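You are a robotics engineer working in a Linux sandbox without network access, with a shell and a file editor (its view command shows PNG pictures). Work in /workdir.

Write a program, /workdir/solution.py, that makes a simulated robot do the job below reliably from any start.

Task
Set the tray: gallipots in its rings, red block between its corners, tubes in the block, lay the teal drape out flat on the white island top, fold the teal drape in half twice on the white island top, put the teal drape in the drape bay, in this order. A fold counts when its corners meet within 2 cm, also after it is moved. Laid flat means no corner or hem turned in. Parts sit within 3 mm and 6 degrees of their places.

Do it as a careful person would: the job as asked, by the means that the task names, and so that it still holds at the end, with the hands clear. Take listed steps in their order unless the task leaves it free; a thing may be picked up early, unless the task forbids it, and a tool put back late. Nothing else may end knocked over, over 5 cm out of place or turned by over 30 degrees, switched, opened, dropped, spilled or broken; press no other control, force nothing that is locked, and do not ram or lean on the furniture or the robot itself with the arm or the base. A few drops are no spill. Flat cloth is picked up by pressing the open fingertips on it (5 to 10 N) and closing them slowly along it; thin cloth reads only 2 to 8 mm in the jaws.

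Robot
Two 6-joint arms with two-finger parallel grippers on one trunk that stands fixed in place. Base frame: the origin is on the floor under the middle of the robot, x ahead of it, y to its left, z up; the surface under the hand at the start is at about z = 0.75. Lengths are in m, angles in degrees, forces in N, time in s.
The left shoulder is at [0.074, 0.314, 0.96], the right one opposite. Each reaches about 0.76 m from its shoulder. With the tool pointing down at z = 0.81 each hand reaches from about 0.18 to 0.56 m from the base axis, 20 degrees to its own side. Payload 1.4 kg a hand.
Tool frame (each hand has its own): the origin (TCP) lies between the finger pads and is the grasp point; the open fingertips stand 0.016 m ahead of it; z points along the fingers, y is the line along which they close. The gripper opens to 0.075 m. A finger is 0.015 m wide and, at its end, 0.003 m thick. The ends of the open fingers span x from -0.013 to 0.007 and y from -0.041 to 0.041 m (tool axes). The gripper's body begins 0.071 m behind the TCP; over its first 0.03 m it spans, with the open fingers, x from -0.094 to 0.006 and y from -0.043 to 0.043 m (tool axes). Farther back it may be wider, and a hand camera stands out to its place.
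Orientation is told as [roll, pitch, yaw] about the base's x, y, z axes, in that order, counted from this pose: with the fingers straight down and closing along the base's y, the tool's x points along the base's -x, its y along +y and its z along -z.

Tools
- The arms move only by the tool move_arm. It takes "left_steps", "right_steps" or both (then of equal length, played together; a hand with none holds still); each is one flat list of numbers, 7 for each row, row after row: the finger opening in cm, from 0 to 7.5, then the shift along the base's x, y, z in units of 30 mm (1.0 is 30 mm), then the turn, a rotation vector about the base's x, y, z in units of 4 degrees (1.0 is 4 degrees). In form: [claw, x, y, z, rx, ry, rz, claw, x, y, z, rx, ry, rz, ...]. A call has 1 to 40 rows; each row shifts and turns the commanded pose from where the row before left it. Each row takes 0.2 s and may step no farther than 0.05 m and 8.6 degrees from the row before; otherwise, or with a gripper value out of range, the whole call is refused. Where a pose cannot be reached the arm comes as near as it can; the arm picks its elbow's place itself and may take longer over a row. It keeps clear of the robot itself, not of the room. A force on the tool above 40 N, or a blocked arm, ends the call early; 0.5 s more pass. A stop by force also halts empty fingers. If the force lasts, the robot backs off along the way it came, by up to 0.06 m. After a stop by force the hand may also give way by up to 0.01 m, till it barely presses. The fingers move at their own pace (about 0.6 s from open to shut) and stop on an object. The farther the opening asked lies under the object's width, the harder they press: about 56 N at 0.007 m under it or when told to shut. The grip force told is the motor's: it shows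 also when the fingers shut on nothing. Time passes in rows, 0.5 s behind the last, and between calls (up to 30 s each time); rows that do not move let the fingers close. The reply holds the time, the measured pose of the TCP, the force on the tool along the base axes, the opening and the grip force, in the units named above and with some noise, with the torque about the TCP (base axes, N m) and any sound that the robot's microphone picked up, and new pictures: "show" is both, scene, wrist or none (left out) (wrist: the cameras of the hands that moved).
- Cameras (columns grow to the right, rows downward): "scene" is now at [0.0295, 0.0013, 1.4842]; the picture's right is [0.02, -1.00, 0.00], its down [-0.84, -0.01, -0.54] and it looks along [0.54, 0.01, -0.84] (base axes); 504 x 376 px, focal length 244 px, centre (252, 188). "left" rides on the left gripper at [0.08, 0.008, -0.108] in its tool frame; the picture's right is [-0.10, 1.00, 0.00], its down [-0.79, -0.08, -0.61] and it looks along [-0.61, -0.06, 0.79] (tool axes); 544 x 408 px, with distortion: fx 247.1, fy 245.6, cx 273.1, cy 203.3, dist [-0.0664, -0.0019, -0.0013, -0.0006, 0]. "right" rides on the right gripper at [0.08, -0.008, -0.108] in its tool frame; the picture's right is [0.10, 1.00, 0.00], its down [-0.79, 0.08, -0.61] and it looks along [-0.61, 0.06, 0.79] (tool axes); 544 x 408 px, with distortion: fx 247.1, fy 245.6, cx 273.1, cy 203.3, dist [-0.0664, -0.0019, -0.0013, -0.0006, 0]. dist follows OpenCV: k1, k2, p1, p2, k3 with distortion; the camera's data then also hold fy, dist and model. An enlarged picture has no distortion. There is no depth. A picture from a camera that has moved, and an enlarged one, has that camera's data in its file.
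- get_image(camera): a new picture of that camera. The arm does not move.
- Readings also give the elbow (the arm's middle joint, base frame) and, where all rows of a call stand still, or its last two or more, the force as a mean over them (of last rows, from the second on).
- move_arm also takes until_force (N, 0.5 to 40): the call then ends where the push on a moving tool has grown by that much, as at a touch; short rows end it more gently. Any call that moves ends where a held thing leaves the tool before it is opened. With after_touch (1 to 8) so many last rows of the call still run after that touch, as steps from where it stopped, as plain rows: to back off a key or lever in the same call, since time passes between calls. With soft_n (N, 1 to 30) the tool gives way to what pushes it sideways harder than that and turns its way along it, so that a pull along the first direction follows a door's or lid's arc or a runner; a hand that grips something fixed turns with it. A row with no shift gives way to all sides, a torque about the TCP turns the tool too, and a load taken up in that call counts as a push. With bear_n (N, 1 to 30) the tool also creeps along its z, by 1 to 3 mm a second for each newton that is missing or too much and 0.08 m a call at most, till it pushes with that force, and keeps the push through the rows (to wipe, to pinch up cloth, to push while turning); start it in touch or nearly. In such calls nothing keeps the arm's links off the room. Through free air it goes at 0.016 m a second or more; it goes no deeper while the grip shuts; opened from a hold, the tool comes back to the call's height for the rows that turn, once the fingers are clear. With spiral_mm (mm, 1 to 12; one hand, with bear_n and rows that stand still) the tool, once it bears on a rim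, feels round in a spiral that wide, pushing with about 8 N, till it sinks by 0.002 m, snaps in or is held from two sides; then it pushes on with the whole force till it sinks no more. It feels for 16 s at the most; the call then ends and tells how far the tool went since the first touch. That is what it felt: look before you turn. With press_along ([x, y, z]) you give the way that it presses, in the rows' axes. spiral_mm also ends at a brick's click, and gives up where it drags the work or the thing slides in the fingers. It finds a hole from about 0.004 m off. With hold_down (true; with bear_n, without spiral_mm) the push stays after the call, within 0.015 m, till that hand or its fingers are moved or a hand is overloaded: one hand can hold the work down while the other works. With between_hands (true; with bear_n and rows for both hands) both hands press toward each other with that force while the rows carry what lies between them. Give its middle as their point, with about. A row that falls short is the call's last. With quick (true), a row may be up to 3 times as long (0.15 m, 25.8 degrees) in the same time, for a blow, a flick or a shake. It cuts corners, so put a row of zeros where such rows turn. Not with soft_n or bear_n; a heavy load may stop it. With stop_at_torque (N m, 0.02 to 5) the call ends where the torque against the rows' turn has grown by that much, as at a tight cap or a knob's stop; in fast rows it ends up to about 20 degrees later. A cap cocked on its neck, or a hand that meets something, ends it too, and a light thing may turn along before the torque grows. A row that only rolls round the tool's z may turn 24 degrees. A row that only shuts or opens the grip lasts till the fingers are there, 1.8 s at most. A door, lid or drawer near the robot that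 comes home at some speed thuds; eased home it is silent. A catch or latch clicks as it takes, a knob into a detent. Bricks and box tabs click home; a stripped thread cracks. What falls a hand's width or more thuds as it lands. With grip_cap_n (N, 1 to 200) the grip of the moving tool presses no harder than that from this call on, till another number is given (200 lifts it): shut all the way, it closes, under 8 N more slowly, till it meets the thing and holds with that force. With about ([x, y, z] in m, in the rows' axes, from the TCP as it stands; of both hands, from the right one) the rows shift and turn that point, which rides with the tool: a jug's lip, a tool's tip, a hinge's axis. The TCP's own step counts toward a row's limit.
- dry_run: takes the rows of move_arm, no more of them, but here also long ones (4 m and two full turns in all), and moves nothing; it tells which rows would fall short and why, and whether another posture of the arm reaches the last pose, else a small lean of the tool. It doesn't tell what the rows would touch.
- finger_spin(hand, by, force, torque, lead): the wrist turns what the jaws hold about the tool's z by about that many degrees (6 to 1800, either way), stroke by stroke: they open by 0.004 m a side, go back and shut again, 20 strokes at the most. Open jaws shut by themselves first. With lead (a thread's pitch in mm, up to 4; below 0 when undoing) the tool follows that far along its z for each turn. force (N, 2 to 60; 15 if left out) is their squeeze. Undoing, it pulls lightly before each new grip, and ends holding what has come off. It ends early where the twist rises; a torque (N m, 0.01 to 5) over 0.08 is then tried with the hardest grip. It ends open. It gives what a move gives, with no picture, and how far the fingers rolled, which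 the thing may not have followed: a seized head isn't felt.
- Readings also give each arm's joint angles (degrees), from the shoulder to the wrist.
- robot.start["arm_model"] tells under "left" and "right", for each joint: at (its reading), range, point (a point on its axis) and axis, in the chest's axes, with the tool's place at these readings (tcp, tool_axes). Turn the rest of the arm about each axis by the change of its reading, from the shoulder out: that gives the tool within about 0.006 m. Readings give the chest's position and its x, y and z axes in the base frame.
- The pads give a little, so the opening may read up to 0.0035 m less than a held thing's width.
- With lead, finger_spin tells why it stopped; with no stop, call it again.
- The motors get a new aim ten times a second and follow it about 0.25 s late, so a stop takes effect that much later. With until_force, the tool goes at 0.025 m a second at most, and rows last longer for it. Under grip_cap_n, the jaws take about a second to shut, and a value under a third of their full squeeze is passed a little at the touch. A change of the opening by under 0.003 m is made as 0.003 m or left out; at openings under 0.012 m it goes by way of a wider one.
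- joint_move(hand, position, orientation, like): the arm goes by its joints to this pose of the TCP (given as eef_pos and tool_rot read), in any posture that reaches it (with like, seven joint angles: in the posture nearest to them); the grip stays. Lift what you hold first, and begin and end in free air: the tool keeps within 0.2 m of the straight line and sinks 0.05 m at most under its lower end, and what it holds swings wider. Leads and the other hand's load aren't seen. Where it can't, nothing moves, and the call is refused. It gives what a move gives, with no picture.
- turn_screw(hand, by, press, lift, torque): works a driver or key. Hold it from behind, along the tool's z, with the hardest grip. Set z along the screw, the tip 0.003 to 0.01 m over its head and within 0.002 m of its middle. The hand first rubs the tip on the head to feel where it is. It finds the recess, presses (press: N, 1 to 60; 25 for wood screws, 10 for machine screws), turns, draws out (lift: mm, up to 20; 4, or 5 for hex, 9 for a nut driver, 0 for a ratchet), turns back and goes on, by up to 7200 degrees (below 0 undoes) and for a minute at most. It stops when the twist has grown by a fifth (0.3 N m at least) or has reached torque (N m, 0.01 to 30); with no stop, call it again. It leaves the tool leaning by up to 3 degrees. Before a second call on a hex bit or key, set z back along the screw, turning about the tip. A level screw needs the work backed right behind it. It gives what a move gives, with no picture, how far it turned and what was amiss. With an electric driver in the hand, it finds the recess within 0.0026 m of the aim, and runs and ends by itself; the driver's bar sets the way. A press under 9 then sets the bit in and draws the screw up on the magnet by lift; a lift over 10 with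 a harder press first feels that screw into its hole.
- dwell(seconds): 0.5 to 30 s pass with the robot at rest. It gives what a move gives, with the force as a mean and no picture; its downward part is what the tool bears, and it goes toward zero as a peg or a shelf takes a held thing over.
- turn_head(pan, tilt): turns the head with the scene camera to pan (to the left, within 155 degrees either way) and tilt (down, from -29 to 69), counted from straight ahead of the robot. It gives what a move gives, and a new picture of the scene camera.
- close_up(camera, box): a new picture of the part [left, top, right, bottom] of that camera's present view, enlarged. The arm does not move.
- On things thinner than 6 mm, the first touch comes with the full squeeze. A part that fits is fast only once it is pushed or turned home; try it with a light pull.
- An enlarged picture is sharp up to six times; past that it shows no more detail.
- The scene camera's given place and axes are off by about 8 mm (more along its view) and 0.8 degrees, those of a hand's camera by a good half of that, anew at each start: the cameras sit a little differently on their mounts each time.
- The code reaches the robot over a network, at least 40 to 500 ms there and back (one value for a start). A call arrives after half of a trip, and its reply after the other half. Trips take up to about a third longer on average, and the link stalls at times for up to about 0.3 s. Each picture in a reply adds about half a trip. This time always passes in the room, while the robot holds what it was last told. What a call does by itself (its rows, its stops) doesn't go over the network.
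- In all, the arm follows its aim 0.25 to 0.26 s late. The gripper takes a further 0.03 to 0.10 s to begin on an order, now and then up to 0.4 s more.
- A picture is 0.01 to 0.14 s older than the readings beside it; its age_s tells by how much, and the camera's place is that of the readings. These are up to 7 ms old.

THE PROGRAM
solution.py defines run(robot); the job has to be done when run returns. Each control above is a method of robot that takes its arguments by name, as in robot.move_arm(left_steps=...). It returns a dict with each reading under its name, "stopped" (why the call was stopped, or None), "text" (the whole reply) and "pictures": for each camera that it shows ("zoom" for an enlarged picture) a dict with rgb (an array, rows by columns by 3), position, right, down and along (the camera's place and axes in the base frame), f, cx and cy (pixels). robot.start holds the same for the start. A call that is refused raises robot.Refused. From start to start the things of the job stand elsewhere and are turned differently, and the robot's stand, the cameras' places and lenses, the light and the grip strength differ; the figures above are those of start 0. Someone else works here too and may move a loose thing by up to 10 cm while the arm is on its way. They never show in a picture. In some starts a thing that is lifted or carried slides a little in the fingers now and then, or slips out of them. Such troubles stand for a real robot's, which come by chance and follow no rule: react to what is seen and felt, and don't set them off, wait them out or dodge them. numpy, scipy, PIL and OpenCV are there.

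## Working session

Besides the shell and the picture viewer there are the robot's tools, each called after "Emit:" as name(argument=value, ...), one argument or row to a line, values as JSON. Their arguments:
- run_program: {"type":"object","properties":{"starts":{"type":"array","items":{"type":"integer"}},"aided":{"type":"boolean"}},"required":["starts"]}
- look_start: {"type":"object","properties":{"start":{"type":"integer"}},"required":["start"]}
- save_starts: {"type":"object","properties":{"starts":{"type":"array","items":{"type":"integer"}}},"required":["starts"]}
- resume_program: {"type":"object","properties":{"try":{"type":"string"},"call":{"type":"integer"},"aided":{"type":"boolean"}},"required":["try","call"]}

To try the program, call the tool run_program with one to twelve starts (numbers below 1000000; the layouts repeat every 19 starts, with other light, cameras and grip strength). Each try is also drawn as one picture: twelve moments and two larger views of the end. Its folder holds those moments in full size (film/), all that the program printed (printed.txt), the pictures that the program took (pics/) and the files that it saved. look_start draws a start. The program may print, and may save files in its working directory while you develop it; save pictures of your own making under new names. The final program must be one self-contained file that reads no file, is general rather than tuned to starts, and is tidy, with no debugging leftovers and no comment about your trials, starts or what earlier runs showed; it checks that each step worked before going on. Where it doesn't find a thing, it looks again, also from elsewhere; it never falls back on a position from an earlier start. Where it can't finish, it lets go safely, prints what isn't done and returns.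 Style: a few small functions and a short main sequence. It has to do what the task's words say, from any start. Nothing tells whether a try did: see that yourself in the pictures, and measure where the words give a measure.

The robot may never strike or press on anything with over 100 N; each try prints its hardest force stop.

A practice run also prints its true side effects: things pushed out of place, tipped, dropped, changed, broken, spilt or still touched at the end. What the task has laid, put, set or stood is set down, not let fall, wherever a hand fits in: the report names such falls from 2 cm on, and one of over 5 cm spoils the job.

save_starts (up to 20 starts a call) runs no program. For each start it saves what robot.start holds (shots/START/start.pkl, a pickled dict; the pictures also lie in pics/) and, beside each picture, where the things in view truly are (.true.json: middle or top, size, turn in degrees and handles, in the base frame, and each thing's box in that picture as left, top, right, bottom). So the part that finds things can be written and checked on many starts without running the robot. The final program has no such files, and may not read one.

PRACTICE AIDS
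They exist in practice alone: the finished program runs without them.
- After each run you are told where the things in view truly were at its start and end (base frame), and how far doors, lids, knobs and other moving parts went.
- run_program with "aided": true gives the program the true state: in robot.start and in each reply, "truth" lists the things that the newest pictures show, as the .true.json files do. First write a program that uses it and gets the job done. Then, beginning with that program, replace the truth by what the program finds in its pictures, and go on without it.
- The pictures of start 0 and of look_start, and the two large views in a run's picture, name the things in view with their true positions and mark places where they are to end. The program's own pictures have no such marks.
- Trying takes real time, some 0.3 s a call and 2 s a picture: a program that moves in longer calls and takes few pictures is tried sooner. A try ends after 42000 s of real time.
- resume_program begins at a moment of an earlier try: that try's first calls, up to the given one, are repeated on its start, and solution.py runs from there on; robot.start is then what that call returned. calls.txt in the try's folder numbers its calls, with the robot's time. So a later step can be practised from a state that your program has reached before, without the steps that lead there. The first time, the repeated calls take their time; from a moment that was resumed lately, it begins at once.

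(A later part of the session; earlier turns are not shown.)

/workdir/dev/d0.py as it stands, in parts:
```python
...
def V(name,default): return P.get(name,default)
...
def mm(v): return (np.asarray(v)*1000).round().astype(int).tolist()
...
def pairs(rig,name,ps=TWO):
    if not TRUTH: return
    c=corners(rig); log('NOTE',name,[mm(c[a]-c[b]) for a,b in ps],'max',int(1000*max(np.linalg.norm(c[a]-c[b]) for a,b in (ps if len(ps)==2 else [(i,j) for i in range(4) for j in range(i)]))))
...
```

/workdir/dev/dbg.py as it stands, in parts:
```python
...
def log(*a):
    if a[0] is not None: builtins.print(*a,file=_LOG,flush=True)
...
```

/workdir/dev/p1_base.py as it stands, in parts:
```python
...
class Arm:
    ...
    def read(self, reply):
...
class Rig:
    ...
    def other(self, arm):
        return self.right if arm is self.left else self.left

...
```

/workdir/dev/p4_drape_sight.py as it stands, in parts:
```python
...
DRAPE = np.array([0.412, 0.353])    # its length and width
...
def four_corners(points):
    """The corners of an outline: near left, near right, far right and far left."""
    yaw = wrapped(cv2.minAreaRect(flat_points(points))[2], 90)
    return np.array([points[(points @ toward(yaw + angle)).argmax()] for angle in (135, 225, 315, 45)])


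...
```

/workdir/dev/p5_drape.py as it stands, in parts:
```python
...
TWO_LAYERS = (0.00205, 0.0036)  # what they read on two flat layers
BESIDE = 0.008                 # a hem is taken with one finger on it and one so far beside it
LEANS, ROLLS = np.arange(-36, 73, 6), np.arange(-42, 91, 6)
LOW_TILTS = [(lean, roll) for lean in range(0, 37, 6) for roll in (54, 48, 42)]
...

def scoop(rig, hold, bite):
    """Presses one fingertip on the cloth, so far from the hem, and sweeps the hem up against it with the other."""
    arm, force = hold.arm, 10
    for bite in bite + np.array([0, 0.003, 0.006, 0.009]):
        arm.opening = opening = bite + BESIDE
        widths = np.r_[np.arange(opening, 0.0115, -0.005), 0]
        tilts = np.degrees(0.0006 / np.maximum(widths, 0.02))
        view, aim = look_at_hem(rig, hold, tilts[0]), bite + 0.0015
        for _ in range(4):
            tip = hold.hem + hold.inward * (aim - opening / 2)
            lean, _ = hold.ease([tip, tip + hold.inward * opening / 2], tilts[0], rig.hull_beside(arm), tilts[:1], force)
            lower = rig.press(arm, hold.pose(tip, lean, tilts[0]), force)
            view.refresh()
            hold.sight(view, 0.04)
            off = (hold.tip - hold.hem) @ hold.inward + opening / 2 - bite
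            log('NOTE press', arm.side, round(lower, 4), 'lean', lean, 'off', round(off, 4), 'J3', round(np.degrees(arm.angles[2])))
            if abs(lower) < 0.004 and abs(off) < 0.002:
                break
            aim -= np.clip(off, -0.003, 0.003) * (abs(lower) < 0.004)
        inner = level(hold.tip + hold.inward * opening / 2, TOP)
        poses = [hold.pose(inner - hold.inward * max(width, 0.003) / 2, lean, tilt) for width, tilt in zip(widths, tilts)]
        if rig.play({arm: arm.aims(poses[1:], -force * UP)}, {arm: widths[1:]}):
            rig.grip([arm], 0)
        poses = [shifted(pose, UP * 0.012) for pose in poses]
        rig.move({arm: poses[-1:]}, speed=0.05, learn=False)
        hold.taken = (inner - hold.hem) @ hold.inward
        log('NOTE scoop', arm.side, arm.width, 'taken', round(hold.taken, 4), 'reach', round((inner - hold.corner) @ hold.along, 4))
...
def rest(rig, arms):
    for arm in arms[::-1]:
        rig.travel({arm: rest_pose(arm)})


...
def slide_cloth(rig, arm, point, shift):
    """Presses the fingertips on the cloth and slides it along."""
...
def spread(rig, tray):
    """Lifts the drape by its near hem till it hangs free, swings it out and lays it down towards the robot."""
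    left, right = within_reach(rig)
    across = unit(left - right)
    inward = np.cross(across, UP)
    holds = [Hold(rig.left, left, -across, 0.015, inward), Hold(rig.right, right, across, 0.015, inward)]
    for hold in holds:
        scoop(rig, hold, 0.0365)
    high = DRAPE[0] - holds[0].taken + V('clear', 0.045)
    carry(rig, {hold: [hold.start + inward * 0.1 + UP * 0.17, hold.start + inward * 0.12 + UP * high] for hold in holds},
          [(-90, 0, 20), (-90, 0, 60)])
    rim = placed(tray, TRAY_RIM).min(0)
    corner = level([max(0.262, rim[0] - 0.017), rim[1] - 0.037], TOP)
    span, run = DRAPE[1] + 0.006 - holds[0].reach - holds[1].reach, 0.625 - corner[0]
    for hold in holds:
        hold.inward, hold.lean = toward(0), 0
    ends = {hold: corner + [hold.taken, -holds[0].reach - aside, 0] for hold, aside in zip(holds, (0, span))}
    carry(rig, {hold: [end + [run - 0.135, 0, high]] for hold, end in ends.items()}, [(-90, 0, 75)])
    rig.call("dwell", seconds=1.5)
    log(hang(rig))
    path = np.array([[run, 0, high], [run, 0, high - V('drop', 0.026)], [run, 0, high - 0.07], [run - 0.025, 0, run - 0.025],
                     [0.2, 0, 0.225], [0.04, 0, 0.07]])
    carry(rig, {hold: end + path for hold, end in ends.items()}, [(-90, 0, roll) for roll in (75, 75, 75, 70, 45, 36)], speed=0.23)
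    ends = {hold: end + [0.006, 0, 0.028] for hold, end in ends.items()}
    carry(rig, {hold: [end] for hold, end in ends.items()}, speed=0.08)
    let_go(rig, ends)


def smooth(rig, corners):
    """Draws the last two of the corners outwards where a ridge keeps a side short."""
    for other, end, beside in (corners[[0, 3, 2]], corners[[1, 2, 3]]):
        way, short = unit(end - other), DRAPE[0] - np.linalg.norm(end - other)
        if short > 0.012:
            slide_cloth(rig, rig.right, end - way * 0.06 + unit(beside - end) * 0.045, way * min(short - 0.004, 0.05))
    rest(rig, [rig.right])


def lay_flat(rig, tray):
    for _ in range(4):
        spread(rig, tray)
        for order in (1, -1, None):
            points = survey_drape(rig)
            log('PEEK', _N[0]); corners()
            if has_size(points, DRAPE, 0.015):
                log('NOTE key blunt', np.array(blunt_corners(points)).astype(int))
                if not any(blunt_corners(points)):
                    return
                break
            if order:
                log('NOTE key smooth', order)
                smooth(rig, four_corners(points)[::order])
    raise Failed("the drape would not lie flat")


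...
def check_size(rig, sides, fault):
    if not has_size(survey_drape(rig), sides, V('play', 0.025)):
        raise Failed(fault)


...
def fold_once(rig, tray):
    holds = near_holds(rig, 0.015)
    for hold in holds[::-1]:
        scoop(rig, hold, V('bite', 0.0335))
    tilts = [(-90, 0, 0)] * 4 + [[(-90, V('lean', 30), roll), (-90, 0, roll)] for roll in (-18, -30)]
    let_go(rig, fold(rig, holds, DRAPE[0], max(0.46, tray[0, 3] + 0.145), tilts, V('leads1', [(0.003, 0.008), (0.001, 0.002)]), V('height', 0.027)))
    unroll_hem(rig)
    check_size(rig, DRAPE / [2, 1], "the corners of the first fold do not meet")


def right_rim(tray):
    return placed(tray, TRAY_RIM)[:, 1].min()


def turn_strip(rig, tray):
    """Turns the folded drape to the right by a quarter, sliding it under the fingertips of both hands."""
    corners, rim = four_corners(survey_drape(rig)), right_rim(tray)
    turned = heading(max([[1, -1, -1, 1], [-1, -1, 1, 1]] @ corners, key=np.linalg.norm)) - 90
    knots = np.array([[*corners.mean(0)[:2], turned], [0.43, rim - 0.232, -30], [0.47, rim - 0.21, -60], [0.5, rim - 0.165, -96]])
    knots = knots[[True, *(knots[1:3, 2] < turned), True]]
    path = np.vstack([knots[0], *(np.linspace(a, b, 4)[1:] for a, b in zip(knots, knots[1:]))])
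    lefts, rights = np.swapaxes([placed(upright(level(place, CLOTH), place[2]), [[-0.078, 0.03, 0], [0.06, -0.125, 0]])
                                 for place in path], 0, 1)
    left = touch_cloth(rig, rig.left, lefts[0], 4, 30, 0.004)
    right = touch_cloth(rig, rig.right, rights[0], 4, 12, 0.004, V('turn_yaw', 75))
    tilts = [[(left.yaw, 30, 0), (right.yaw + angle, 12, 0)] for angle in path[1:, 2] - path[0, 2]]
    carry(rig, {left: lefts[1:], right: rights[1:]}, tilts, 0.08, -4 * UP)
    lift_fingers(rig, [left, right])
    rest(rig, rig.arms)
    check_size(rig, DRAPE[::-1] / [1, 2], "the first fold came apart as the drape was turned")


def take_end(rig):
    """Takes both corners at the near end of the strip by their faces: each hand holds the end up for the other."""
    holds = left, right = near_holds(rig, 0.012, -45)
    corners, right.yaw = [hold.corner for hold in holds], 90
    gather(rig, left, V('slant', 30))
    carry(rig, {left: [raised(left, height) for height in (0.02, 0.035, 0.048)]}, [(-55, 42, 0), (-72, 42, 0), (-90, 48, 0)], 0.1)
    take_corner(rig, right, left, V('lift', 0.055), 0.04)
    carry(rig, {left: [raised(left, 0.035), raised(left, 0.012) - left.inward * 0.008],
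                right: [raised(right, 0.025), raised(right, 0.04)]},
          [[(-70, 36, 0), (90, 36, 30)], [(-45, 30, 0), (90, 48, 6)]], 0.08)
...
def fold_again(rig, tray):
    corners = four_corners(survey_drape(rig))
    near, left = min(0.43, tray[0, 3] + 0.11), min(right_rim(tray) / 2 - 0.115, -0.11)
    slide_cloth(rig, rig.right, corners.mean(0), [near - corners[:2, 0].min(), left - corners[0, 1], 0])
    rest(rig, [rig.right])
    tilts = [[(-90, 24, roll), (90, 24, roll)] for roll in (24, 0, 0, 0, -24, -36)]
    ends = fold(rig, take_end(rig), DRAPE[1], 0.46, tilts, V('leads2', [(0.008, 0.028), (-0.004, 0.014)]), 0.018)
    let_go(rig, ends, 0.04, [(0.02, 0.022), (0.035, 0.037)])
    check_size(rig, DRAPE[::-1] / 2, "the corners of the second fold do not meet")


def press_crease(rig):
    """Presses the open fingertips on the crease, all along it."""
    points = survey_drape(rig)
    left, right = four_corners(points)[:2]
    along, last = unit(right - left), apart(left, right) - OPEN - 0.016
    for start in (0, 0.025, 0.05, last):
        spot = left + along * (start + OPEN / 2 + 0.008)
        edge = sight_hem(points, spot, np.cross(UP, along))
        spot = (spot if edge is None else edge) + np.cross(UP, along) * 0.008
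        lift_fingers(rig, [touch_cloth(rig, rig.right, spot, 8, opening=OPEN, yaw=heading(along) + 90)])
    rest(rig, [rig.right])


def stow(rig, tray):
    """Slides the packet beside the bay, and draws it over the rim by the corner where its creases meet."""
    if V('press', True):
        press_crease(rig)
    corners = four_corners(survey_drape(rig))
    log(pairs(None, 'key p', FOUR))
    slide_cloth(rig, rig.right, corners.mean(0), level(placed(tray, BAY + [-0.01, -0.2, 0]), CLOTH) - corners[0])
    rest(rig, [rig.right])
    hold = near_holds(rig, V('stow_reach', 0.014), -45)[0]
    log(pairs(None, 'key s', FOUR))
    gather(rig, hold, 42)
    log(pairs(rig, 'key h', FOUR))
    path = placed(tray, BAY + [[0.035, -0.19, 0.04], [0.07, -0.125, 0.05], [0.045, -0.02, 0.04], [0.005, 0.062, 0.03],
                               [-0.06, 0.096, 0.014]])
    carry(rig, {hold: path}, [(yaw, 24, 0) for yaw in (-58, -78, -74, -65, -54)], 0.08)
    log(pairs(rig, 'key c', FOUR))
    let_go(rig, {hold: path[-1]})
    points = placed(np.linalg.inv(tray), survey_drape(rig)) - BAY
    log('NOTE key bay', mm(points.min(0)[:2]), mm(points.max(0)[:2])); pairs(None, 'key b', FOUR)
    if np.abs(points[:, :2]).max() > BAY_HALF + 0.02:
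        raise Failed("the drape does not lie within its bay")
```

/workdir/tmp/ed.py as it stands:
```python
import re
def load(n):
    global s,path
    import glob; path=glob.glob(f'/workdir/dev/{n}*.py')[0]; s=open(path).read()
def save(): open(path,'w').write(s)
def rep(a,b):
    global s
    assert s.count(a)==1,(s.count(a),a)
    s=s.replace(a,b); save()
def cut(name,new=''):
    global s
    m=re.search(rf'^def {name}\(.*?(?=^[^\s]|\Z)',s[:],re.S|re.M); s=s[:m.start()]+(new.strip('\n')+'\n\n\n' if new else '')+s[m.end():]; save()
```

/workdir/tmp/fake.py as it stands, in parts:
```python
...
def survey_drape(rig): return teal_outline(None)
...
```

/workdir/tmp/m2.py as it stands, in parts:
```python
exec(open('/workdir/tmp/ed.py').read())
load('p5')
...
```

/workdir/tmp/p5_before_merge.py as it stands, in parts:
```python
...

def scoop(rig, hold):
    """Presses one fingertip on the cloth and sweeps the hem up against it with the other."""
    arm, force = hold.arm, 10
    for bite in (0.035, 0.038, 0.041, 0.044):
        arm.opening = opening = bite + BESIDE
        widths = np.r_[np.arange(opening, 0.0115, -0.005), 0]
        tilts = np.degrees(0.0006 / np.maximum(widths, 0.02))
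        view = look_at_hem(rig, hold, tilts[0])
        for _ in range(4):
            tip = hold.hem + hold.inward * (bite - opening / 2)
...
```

```bash
cd /workdir && cat > tmp/e.py <<'EOF'
exec(open('/workdir/tmp/ed.py').read())
load('p5')
rep('''BESIDE = 0.008                 # a hem is taken with one finger on it and one so far beside it
''','''BITE, BESIDE = 0.0365, 0.008   # a hem is taken with one finger so far inside it and one so far beside it
''')
rep('''def scoop(rig, hold, bite):
    """Presses one fingertip on the cloth, so far from the hem, and sweeps the hem up against it with the other."""''','''def scoop(rig, hold):
    """Presses one fingertip on the cloth, and sweeps the hem up against it with the other."""''')
rep("for bite in bite + np.array","for bite in BITE + np.array")
rep('''bite + 0.0015
        for _ in range(4):''','''bite + 0.0015
        for excess in np.arange(0.002, 0.009, 0.001):''')
rep('''abs(off) < 0.002:
                break
            aim -= np.clip(off, -0.003, 0.003) * (abs(lower) < 0.004)''','''-0.0015 < off < excess:
                break
            aim -= np.clip(off / 2, -0.002, 0.002) * (abs(lower) < 0.004)''')
rep("scoop(rig, hold, 0.0365)","scoop(rig, hold)")
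rep("scoop(rig, hold, V('bite', 0.0335))","scoop(rig, hold)")
rep("[(0.003, 0.008), (0.001, 0.002)]","[(0.003, 0.009), (0.004, 0.001)]")
rep("[(0.008, 0.028), (-0.004, 0.014)]","[(0.01, 0.031), (-0.007, 0.014)]")
rep('''    corners, rim = four_corners(survey_drape(rig)), right_rim(tray)
''','''    corners, edge = four_corners(survey_drape(rig)), right_rim(tray) / 3 - 0.035
''')
rep("[0.43, rim - 0.232, -30], [0.47, rim - 0.21, -60], [0.5, rim - 0.165, -96]","[0.43, edge - 0.235, -30], [0.47, edge - 0.215, -60], [0.5, edge - 0.165, -96]")
rep('''    rest(rig, rig.arms)
    check_size(rig, DRAPE[::-1] / [1, 2], "the first fold came apart as the drape was turned")
''','''    rest(rig, rig.arms)
    log(pairs(rig, 'swung'))
    make_room(rig, [min(0.43, tray[0, 3] + 0.11), edge - 0.08])


def make_room(rig, place):
    """Slides the turned strip away till its near left corner lies there, and draws out any ridge."""
    corners = four_corners(survey_drape(rig))
    slide_cloth(rig, rig.right, corners.mean(0) + [V('ahead', 0.03), 0, 0], np.r_[place - np.array([corners[:2, 0].min(), corners[0, 1]]), 0])
    rest(rig, [rig.right])
    smooth(rig, four_corners(survey_drape(rig))[[3, 0, 1, 2]], DRAPE[0] / 2 - 0.005)
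    check_size(rig, DRAPE[::-1] / [1, 2] + [0.01, -0.005], "the first fold came apart as the drape was turned")
''')
rep('''def smooth(rig, corners):
    """Draws the last two of the corners outwards where a ridge keeps a side short."""''','''def smooth(rig, corners, length):
    """Draws the last two of the corners outwards where a ridge keeps a side short of its length."""''')
rep("DRAPE[0] - np.linalg.norm(end - other)\n        if short > 0.012:\n","length - np.linalg.norm(end - other)\n        if short > 0.012:\n            log('NOTE key draw', mm(short))\n")
rep("smooth(rig, four_corners(points)[::order])","smooth(rig, four_corners(points)[::order], DRAPE[0])")
rep('''    corners = four_corners(survey_drape(rig))
    near, left = min(0.43, tray[0, 3] + 0.11), min(right_rim(tray) / 2 - 0.115, -0.11)
    slide_cloth(rig, rig.right, corners.mean(0), [near - corners[:2, 0].min(), left - corners[0, 1], 0])
    rest(rig, [rig.right])
    tilts = [[(-90, 24''','''    tilts = [[(-90, 24''')
rep('''    if V('press', True):
        press_crease(rig)
''','''    press_crease(rig)
''')
EOF
python3 tmp/e.py && cat dev/p3_parts.py
```

```text
# ---------------------------------------------------------------- seeing the parts

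def circle(radius, z, count=36):
    angles = np.linspace(0, 2 * np.pi, count, endpoint=False)
    return np.c_[radius * np.cos(angles), radius * np.sin(angles), np.full(count, z)]


def darkness(view):
    return -np.log(np.max(colours(view), axis=0) + 30) / 2


def redness(view):
    red, green, _ = colours(view)
    return (red - green) / (red + green + 20)


def pinkness(view):
    tint = redness(view)
    return 3.5 * cv2.GaussianBlur(np.maximum(tint, 0) * ~grown(tint > 0.33, max(2, round(0.0012 * view.lens[0, 0] / 0.17))), (0, 0), 0.8)


class Part:
    """A kind of part. Its frame is in the middle of its foot; `shape` spans what stands out in `tint`."""

    def __init__(self, name, size, shape, tint, grip_at, sunk, foot=TOP):
        self.name, self.size, self.shape, self.tint = name, np.array(size), np.vstack(shape), tint
        self.grip_at, self.sunk, self.foot = grip_at, sunk, foot

    def balls(self, pose):
        """Balls that cover the part."""
        spare = np.maximum(self.size - self.size[0], 0.008) / 2
        middles = [[0, y, self.size[2] / 2 + z] for y in spare[1] * np.linspace(-1, 1, 3)
                   for z in spare[2] * np.linspace(-1, 1, 4)]
        return np.c_[placed(pose, middles), np.full(len(middles), self.size[0] / 2)]


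GALLIPOT = Part("gallipot", [0.042, 0.042, 0.03], circle(0.0199, 0.03), darkness, 0.027, MARK_HEIGHT)
BLOCK = Part("red block", [0.032, 0.06, 0.028],
             [[x, y, z] for x in (-0.0159, 0.0159) for y in (-0.0298, 0.0298) for z in (0, 0.028)], redness, 0.026, MARK_HEIGHT)
TUBE = Part("tube", [0.018, 0.018, 0.08], [circle(0.0068, 0.019), circle(0.0068, 0.0385)], pinkness, 0.072, 0.023, FLOOR)
HOLE = Part("hole", [0.018, 0.018, 0], circle(0.009, 0), darkness, 0, 0)
HOLES = np.array([[0, -0.016, 0.005], [0, 0.016, 0.005]])


def hull_sides(pixels):
    """The corners of the convex hull of some pixels, with each side's run and outward normal."""
    corners = pixels[cv2.convexHull(pixels.astype(np.float32), returnPoints=False)[:, 0]]
    runs = np.roll(corners, -1, axis=0) - corners
    return corners, runs, unit(runs[:, ::-1] * [1, -1] + 1e-9)


def edges_round(view, tint, pixels, reach, skip, thin):
    """The clearest edges or thin lines, so many pixels in or out from a hull, that lie against something light.

    Sides between two corners that are marked in `skip` are left out.
    """
    corners, runs, normals = hull_sides(pixels)
    skip = np.isin(corners[:, 0], pixels[skip, 0])
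    ends = np.r_[0, np.cumsum(np.linalg.norm(runs, axis=1) * ~(skip & np.roll(skip, -1)))]
    places = np.interp(np.linspace(0, ends[-1], 120, endpoint=False), ends, np.arange(len(ends)))
    side, steps = places.astype(int), np.arange(-reach - 2, reach + 2.1, 0.5)
    lines = (corners[side] + runs[side] * (places % 1)[:, None])[:, None] + normals[side][:, None] * steps[:, None]
    profile = sample(tint, lines)
    if thin:
        profile = cv2.blur(profile, (1, 3)) - 0.9 * cv2.blur(profile, (17, 3))
    fall = profile[:, :-6] - profile[:, 6:]
    best, top = fall.argmax(1), fall.max(1)
    weight = np.maximum(fall - 0.6 * top[:, None], 0) * (np.abs(np.arange(fall.shape[1]) - best[:, None]) < 5)
    edges = np.einsum("ij,ijk->ik", weight, lines[:, 3:-3]) / (weight.sum(1, keepdims=True) + 1e-9)
    beyond = sample(view.rgb[..., 0], (edges + 2 * normals[side])[None])[0]
    return edges[(top > 0.07) & (best % (fall.shape[1] - 1) > 0) & (beyond > 50) & view.shows(edges)]


def fit_part(views, part, pose, doubts, footless=False):
    """The part's pose near a guess that is doubtful by so much along and about its axes; or None."""
    shape, doubts, change = part.shape, np.array(doubts), np.zeros(6)
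    skip = footless & (shape[:, 2] < shape[:, 2].max())
    tints = {view: part.tint(view) for view in views}
    pixel = {view: np.linalg.norm(placed(pose, shape.mean(0)) - view.origin) / view.lens[0, 0] for view in views}

    def moved(change):
        return pose @ frame(UP * part.grip_at + change[:3], turn(change[3:])) @ frame(-UP * part.grip_at)

    def misses(view, change):
        corners, _, normals = hull_sides(view.project(placed(moved(change), shape)))
        return (edges[view] @ normals.T - (corners * normals).sum(1)).max(1) * pixel[view]

    def costs(change):
        return np.concatenate([scale * np.arctan(misses(view, change) / scale) / (pixel[view] + 0.0005)
                               for view in views] + [change / doubts])
    for reach in (0.008, 0.004, 0.002, 0.0012):
        edges = {view: edges_round(view, tints[view], view.project(placed(moved(change), shape)), reach / pixel[view], skip,
                                   part is GALLIPOT) for view in views}
        if min(map(len, edges.values())) < 30:
            return None
        scale = max(reach / 3, *pixel.values())
        change = least_squares(costs, change, x_scale=doubts, max_nfev=15).x
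    spare = [np.sum(np.abs(misses(view, change)) < max(0.0004, pixel[view])) - 40 - 15000 * pixel[view] for view in views]
    log(quality(spare))
    return moved(change) if min(spare) > 0 else None


def rim_votes(view, grid):
    """How well a gallipot's rim, with something dark inside, shows round each point of a millimetre grid."""
    blur = max(0.5, 0.0004 * view.lens[0, 0] / np.linalg.norm(view.origin - grid[0, 0]))
    red, _, blue = (view.sample(colour, grid) for colour in colours(view, blur))
    shade, votes, dark = np.log(red + 20), [], []
    slope = cv2.Sobel(shade, -1, 0, 1) + 1j * cv2.Sobel(shade, -1, 1, 0)
    edges = slope ** 2 / (np.abs(slope) ** 2 + 0.25) * ~grown(np.abs(blue - red) > 0.3 * (blue + red + 20), 2)
    for way in circle(1, 0, 32)[:, :2]:
        inner, rim, outer = (-np.round(way * radius).astype(int) for radius in (16, 20, 25))
        votes.append(cv2.GaussianBlur(np.roll((edges / complex(*way) ** 2).real, rim, (0, 1)), (0, 0), 1.2))
        dark.append(np.clip((np.roll(shade, outer, (0, 1)) - np.roll(shade, inner, (0, 1))) / 0.3, -1, 1))
    return (np.mean(votes, 0) - np.std(votes, 0) / 2 + np.mean(dark, 0) / 15) * view.shows(view.project(grid))


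def rim_guesses(view, low, high, depths=(0,)):
    """Where gallipots stand between two corners of a level patch, or so much nearer; the clearest first."""
    grid = grid_of(*map(np.arange, low[:2], high[:2], [0.001] * 2), FLOOR + GALLIPOT.size[2])
    sight, found, poses = unit(view.origin - grid.mean((0, 1))), [], []
    for depth in depths:
        votes = rim_votes(view, grid + sight * depth)
        peaks = (votes >= cv2.dilate(votes, np.ones((31, 31)))) & (votes > 0.13)
        found += zip(-votes[peaks], (grid[peaks] + sight * depth - UP * GALLIPOT.size[2]).tolist())
    for _, point in sorted(found):
        poses += [frame(point)] * all(apart(pose[:3, 3], point) > 0.035 for pose in poses)
    return poses


def patch_guesses(view, part):
    """Where patches of the part's tint and of about its size show."""
    for blob in blobs(part.tint(view) > 0.25, 12):
        points = view.on_level(pixels_of(blob), part.foot + part.shape[:, 2].mean())
        middle, sides, angle = cv2.minAreaRect(flat_points(points))
        if 0.5 < min(sides) / np.ptp(part.shape[:, 0]) < 2.5:
            yaw = wrapped(angle + 90 * (sides[0] > sides[1]), 180) if part is BLOCK else 0
            yield frame(level(middle, part.foot), turn(UP * np.radians(yaw)))


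def find_parts(view, part, low, high, height_doubt=0.0003, known=()):
    """The poses of all parts of a kind that stand between two corners of a level patch."""
    guesses = rim_guesses(view, low - 0.03, high + 0.03, (-0.01, 0, 0.01)) if part is GALLIPOT else patch_guesses(view, part)
    tilt = 0.04 if part is GALLIPOT else 1e-3
    doubts = [0.01, 0.01, height_doubt, tilt, tilt, 0.3 if part is BLOCK else 1e-3]
    poses = (fit_part([view], part, guess, doubts) for guess in (*known, *guesses)
             if np.all((low[:2] < guess[:2, 3]) & (guess[:2, 3] < high[:2])))
    return [pose for pose in poses if pose is not None]


def around(point, radius):
    return point + radius * np.vstack([np.eye(3), -np.eye(3)])


def apart(a, b):
    return np.linalg.norm((a - b)[..., :2], axis=-1)


def nearest(poses, point):
    return min(poses, key=lambda pose: apart(pose[:3, 3], point), default=None)


def upright(point, yaw):
    return frame(point, turn(UP * np.radians(yaw)))


def survey_parts(rig, tray):
    """The poses of the parts on and beside the tray, kind by kind, as the head sees them."""
    low, high = tray[:3, 3] - [0.13, 0.15, 0], tray[:3, 3] + [0.48, 0.3, 0]
    view = rig.zoom([low, high, level([low[0], high[1]], TOP + 0.06), level([high[0], low[1]], TOP)])
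    return {GALLIPOT: rim_guesses(view, low, high)[:len(RINGS)]} | {part: find_parts(view, part, low, high) for part in (BLOCK, TUBE)}


def sight_hole(view, tray, hole):
    """The tray's frame, shifted across the line of sight so that this hole lies where it shows."""
    for part, place, doubt in ((BLOCK, CORNERS, 0.004), (HOLE, hole + UP * TUBE.sunk, 0.0007)):
        seen = fit_part([view], part, tray @ frame(place), [doubt] * 3 + [0.001, 0.001, 0.02], True)
        if seen is not None:
            sight = unit(seen[:3, 3] - view.origin)
            tray = shifted(tray, np.cross(sight, np.cross(seen[:3, 3] - placed(tray, place), sight)))
    return tray


# ---------------------------------------------------------------- setting the parts

PLACES = [(GALLIPOT, RINGS[1]), (GALLIPOT, RINGS[0]), (BLOCK, CORNERS), (TUBE, CORNERS + HOLES[0]), (TUBE, CORNERS + HOLES[1])]
FINGER = [[-0.002, 0.012], [-0.008, 0], [0.003, 0], [-0.02, -0.02], [-0.006, -0.02], [0.008, -0.02],
          [-0.038, -0.045], [-0.02, -0.045], [0, -0.045], [0.018, -0.045]]


def rim_balls(tray):
    rim = np.vstack([np.linspace(a, b, 24) for a, b in zip(TRAY_RIM, np.roll(TRAY_RIM, 1, axis=0))])
    return np.c_[placed(tray, rim) - UP * 0.006, np.full(len(rim), 0.01)]


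def finger_balls(hand, opening):
    points = [[x, side * (opening / 2 + 0.001), z] for x, z in FINGER for side in (-1, 1)]
    return np.c_[placed(hand, points), np.full(len(points), 0.005)]


def backed(hand, distance):
    return shifted(hand, unit(UP - hand[:3, 2]) * distance)


def easiest(arm, options):
    """The first of some lists of poses that the arm takes at ease, else the least awkward one."""
    best = (np.inf, None)
    for poses in options:
        strain = max(arm.strain(pose) for pose in poses)
        if strain == 0:
            return poses
        best = min(best, (strain, poses), key=lambda found: found[0])
    if best[1] is None:
        raise Failed(f"a place is out of the {arm.side} arm's reach")
    return best[1]


def choose_part(rig, tray, step):
    """Where the part for this step stands; all else on the table becomes an obstacle."""
    part, place = PLACES[step]
    for _ in head_views(rig):
        found = survey_parts(rig, tray)
        log('NOTE survey', [len(x) for x in found.values()])
        done = [kind.balls(tray @ frame(spot)) for kind, spot in PLACES[:step]]
        loose = [pose for pose in found[part]
                 if all(kind is not part or apart(pose[:3, 3], placed(tray, spot)) > 0.02 for kind, spot in PLACES[:step])]
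        chosen = nearest(loose, placed(tray, place))
        if chosen is not None:
            others = [kind.balls(pose) for kind in found for pose in found[kind] if apart(pose[:3, 3], chosen[:3, 3]) > 0.02]
            rig.left.obstacles = np.vstack([rim_balls(tray), *done, *others])
            return chosen
    raise Failed(f"no {part.name} was found standing free")


def choose_grasp(arm, part, pose):
    """The handiest pose of the hand round a part that leaves the fingers room."""
    point = placed(pose, UP * part.grip_at)
    yaws = arm.bearing(point) + np.array([0, -25, 25, -50, 50, -75, 75])
    if part is BLOCK:
        yaws = [wrapped(heading(pose[:3, 0]), 180)]
    hands = (hand_pose(point, yaw, lean) for yaw in yaws for lean in range(0, 51, 5))
    return easiest(arm, ([hand, shifted(hand, UP * 0.04), backed(hand, 0.09)] for hand in hands
                         if ball_gap(finger_balls(hand, arm.opening), arm.obstacles) > -0.005 * (part is BLOCK)))[0]


def check_held(arm, part):
    if abs(arm.width - part.size[1]) > 0.005:
        raise Slipped(f"the {part.name} is not in the fingers")


def take(rig, arm, part, pose):
    """Closes in on a part, looking at it again and again, and lifts it; returns its pose in the hand."""
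    arm.opening = min(OPEN, part.size[1] + 0.02)
    hand = choose_grasp(arm, part, pose)
    rig.travel({arm: backed(hand, 0.09)})
    for back in (0.035, 0, None):
        view = rig.zoom(around(placed(pose, part.shape.mean(0)), 0.05), arm)
        doubt = 0.03 if back else 0.012
        seen = nearest(find_parts(view, part, pose[:3, 3] - doubt, pose[:3, 3] + doubt, 0.01, [pose] * (not back)), pose[:3, 3])
        log('NOTE see', part.name, view.n, QUALITY, None if seen is None else (seen[:3, 3] * 1000).round(1))
        if seen is None:
            raise Slipped(f"the {part.name} is not where it was seen")
        twist = wrapped(heading(seen[:3, 1]) - heading(hand[:3, 1]), 180) if part is BLOCK else 0
        hand = frame(placed(seen, UP * part.grip_at), turn(UP * np.radians(twist)) @ hand[:3, :3])
        pose = upright(seen[:3, 3], heading(hand[:3, 1]) - 90)
        if back is not None:
            if rig.move({arm: [backed(hand, back)]}, speed=0.06):
                raise Slipped(f"the hand met something on its way to the {part.name}")
            rig.settle({arm: backed(hand, back)}, 0.002, 2)
    held = np.linalg.inv(arm.pose) @ pose
    held[1, 3] = 0
    rig.grip([arm], 0, grip_cap_n=20)
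    log('NOTE width', arm.width, 'lean', np.degrees(np.arccos(-hand[2, 2])).round(), 'J3', np.degrees(arm.angles[2]).round())
    check_held(arm, part)
    rig.move({arm: [shifted(hand, UP * (0.042 if part is TUBE else 0.03))]}, speed=0.05)
    check_held(arm, part)
    return held


def bring(rig, arm, part, held, tray, place):
    """Carries the part over its place, no higher than need be; returns how it is to be turned on the tray."""
    spins = {GALLIPOT: (0, -25, -50, -90), BLOCK: (0, 180), TUBE: (-50, -70, -90)}[part]
    hand = np.linalg.inv(held)
    end, = easiest(arm, ([tray @ upright(place, spin) @ hand] for spin in spins))
    start = arm.pose
    for height in TOP + np.array([0.03, 0.05, 0.07, 0.1]):
        way = np.linspace(level((start @ held)[:3, 3], height), level(placed(tray, place), height), 40)
        below = apart(way[:, None], arm.obstacles[:, :3]).min(0) < part.size[1] / 2 + arm.obstacles[:, 3] + 0.008
        if np.max(arm.obstacles[below, 2:].sum(1), initial=0) < height - 0.004:
            break
    over = shifted(end, UP * max(height - (end @ held)[2, 3], part.sunk + (0.03 if part is TUBE else 0.02)))
    rig.move({arm: [backed(start, max(0, height - (start @ held)[2, 3])), over]}, speed=0.12)
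    check_held(arm, part)
    return heading((np.linalg.inv(tray) @ end @ held)[:3, 0])


def watch(rig, part, pose, tray, goal, doubts, footless):
    """The poses of a part, or None, and of the tray, as the left hand sees them; both hands look at a tube."""
    points, views = np.vstack([around(placed(at, UP * 0.02), 0.055) for at in (pose, tray @ goal)]), []
    for arm in rig.arms if part is TUBE else [rig.left]:
        view = rig.zoom(points, arm)
        if part is TUBE:
            seen = sight_hole(view, tray, goal[:3, 3])
        else:
            whole = rig.look(arm)
            marks = sight_marks(whole, tray, 0.01)
            seen = whole.pose @ np.linalg.inv(marks[0]) if marks else tray
        log('NOTE place', view.n, (gap(tray @ goal, seen @ goal) * 1000).round(1)[:3])
        tray = seen if arm is rig.left else tray
        view.pose = tray @ np.linalg.inv(seen) @ view.pose
        views.append(view)
    seen = fit_part(views, part, pose, doubts, footless)
    if seen is None and part is TUBE:
        seen = fit_part(views[1:], part, pose, doubts, footless)
    log('NOTE part', QUALITY, None if seen is None else (gap(pose, seen) * ([1000] * 3 + [57.3] * 3)).round(1))
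    log(check(part, tray, pose if seen is None else seen))
    return seen, tray


def levers_of(arm, point):
    """How a point that rides with the hand moves as base, shoulder and elbow turn."""
    joints, axes, _ = arm.chain(arm.angles + arm.offsets)
    return np.cross(axes, point - joints)[:3].T


def line_up(rig, arm, foot, mouth, play):
    """Sets base and elbow so that the shoulder alone takes a point in the hand to a mouth just below it.

    Slow joints go in jerks, so this is done by trial; returns the number of trials. A blocked hand backs off.
    """
    way = np.sign(arm.way[:3])
    for count in range(80):
        point = placed(arm.pose, foot)
        levers, above = levers_of(arm, point), point[2] - mouth[2]
        short = np.linalg.solve(levers, mouth - point)
        aside = np.linalg.norm(levers - np.outer(levers[:, 1], levers[2] / levers[2, 1]), axis=0)
        step = np.clip(short * 0.7, -0.006, 0.006) * (np.abs(short) * aside > play)
        step[1] = (np.sign(0.011 - above) + np.sign(0.002 - above)) * 0.0006 / levers[2, 1]
        log('creep', (1000 * (point - mouth)).round(1), (short * aside * 1000).round(1), np.degrees(arm.aim - arm.angles).round(2))
        if not (step.any() or way.any()) or arm.width < 0.005:
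            break
        if np.abs(arm.aim - arm.angles)[:3].max() > 0.033:
            rig.move({arm: [shifted(arm.pose, UP * 0.012)]}, speed=0.05, learn=False)
            break
        rig.play({arm: [arm.aim + np.r_[step + (np.sign(step) - way) * FRICTION[:3] / 2, 0, 0, 0]]})
        way, arm.way = np.sign(step), np.zeros(6)
    log('NOTE creep', count, (1000 * (point - mouth)).round(1))
    return count


def sink(rig, arm, foot, ends):
    """Takes a point in the hand through these places with the wrist at rest; returns how far it fell short."""
    point, aim, aims = placed(arm.pose, foot), arm.aim, []
    levers = levers_of(arm, point)
    for run in np.diff([point, *ends], axis=0):
        count = 1 + int(np.linalg.norm(run) / 0.004)
        step = np.r_[np.linalg.solve(levers, run) / count, 0, 0, 0]
        way = np.sign(step) * (np.abs(step) > 0.002)
        aim, arm.way = aim + (way - arm.way) * FRICTION / 2, way
        aims += [aim + step * (index + 1) for index in range(count)]
        aim = aims[-1]
    rig.play({arm: aims})
    log('NOTE sink', (1000 * (placed(arm.pose, foot) - ends[-1])).round(1))
    return (placed(arm.pose, foot) - ends[-1])[2]


def put(rig, arm, part, held, tray, goal):
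    """Lowers the held part into its place, looking at both on the way; begins anew if it catches on the rim."""
    for _ in range(8):
        for looks in range(6):
            seen, tray = watch(rig, part, arm.pose @ held, tray, goal, [0.004, 0.002, 0.004, 0.02, 0.05, 0.02], part is TUBE)
            held = held if seen is None else np.linalg.inv(arm.pose) @ seen
            mouth, foot = placed(tray @ goal, UP * part.sunk), held[:3, 3]
            arc = levers_of(arm, mouth)[:, 1] / levers_of(arm, mouth)[2, 1]
            if not looks:
                over = upright(mouth + arc * 0.013, heading((tray @ goal)[:3, 0]))
                rig.move({arm: [over @ np.linalg.inv(held)]}, speed=0.05)
            trials = line_up(rig, arm, foot, mouth, 0.0004 + 0.0001 * looks if part is TUBE and looks else 0.001)
            check_held(arm, part)
            if looks and (not trials or part is not TUBE):
                break
        point, depth = placed(arm.pose, foot), min(part.sunk, 0.008)
        if sink(rig, arm, foot, [point - arc * (point[2] - mouth[2] + 0.0015), mouth - UP * depth]) < depth / 2:
            sink(rig, arm, foot, [mouth - UP * (part.sunk - 0.001)])
            return tray
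        rig.move({arm: [shifted(arm.pose, UP * 0.022)]}, speed=0.05, learn=False)
    raise Failed(f"the {part.name} does not go into its place")


def stands_in_hole(rig, arm, tray, goal):
    """Whether this hand sees a tube's tint straight over the hole."""
    view = rig.zoom(around(placed(tray @ goal, UP * 0.02), 0.055), arm)
    axis = placed(sight_hole(view, tray, goal[:3, 3]) @ goal, [np.outer(np.linspace(0.028, 0.036, 5), UP)])
    log('NOTE sits tube', np.median(view.sample(pinkness(view), axis)))
    return np.median(view.sample(pinkness(view), axis)) > 0.18


def sits(rig, arm, part, tray, goal):
    """Lets go of the part, and tells whether it stands in its place; one that leans on the rim is nudged in."""
    hand, top = arm.pose, frame(UP * part.size[2])
    for _ in range(4):
        rig.grip([arm], min(OPEN, part.size[1] + 0.012))
        rig.move({arm: [shifted(hand, UP * 0.035)]}, speed=0.05, learn=False)
        if part is TUBE:
            return all(stands_in_hole(rig, eye, tray, goal) for eye in rig.arms)
        pose, tray = watch(rig, part, tray @ goal, tray, goal, [0.004, 0.004, 0.0002, 0.1, 0.1, 0.1], True)
        off = np.ones(6) if pose is None else gap(tray @ goal @ top, pose @ top)
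        log('NOTE sits', (off * ([1000] * 3 + [57.3] * 3)).round(1))
        if np.linalg.norm(off[:2]) < 0.002 and np.linalg.norm(off[3:]) < 0.085:
            return True
        if np.linalg.norm(off[:2]) > 0.008:
            break
        log('NOTE key nudge')
        rig.move({arm: [hand]}, speed=0.05, learn=False)
        rig.grip([arm], 0)
        rig.move({arm: [shifted(arm.pose, unit(level(off, 0)) * 0.004)]}, speed=0.02, learn=False)
    return False


def withdraw(rig, arm):
    """Opens the fingers and takes the hand up and back to its resting place."""
    if arm.opening == 0:
        rig.grip([arm], min(OPEN, arm.width + 0.014))
    rig.move({arm: [backed(arm.pose, max(0, TOP + 0.125 - arm.point[2]))]}, speed=0.12)
    rig.travel({arm: rest_pose(arm)})


def set_part(rig, tray, step):
    part, place = PLACES[step]
    arm = rig.left
    for _ in range(6):
        try:
            pose = choose_part(rig, tray, step)
            if part is TUBE:
                rig.travel({rig.right: hand_pose(placed(tray, place) + UP * 0.16 - toward(50) * 0.19, 50, 17)})
            held = take(rig, arm, part, pose)
            goal = upright(place, bring(rig, arm, part, held, tray, place))
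            seated = sits(rig, arm, part, put(rig, arm, part, held, tray, goal), goal)
        except Slipped:
            log('NOTE key SLIPPED', sys.exc_info()[1])
            seated = False
        for hand in rig.arms if part is TUBE else [arm]:
            withdraw(rig, hand)
        if seated:
            return
    raise Failed(f"a {part.name} would not sit in its place")


def set_tray(rig, tray):
    for step in range(len(PLACES)):
        set_part(rig, tray, step)
        log(stage(rig, tray, f'part{step}'))
    for arm in rig.arms:
        arm.obstacles = np.vstack([rim_balls(tray), *(part.balls(tray @ frame(place)) for part, place in PLACES)]) + [0, 0, 0, 0.003]
    rig.grip([rig.left], OPEN, grip_cap_n=200)
```

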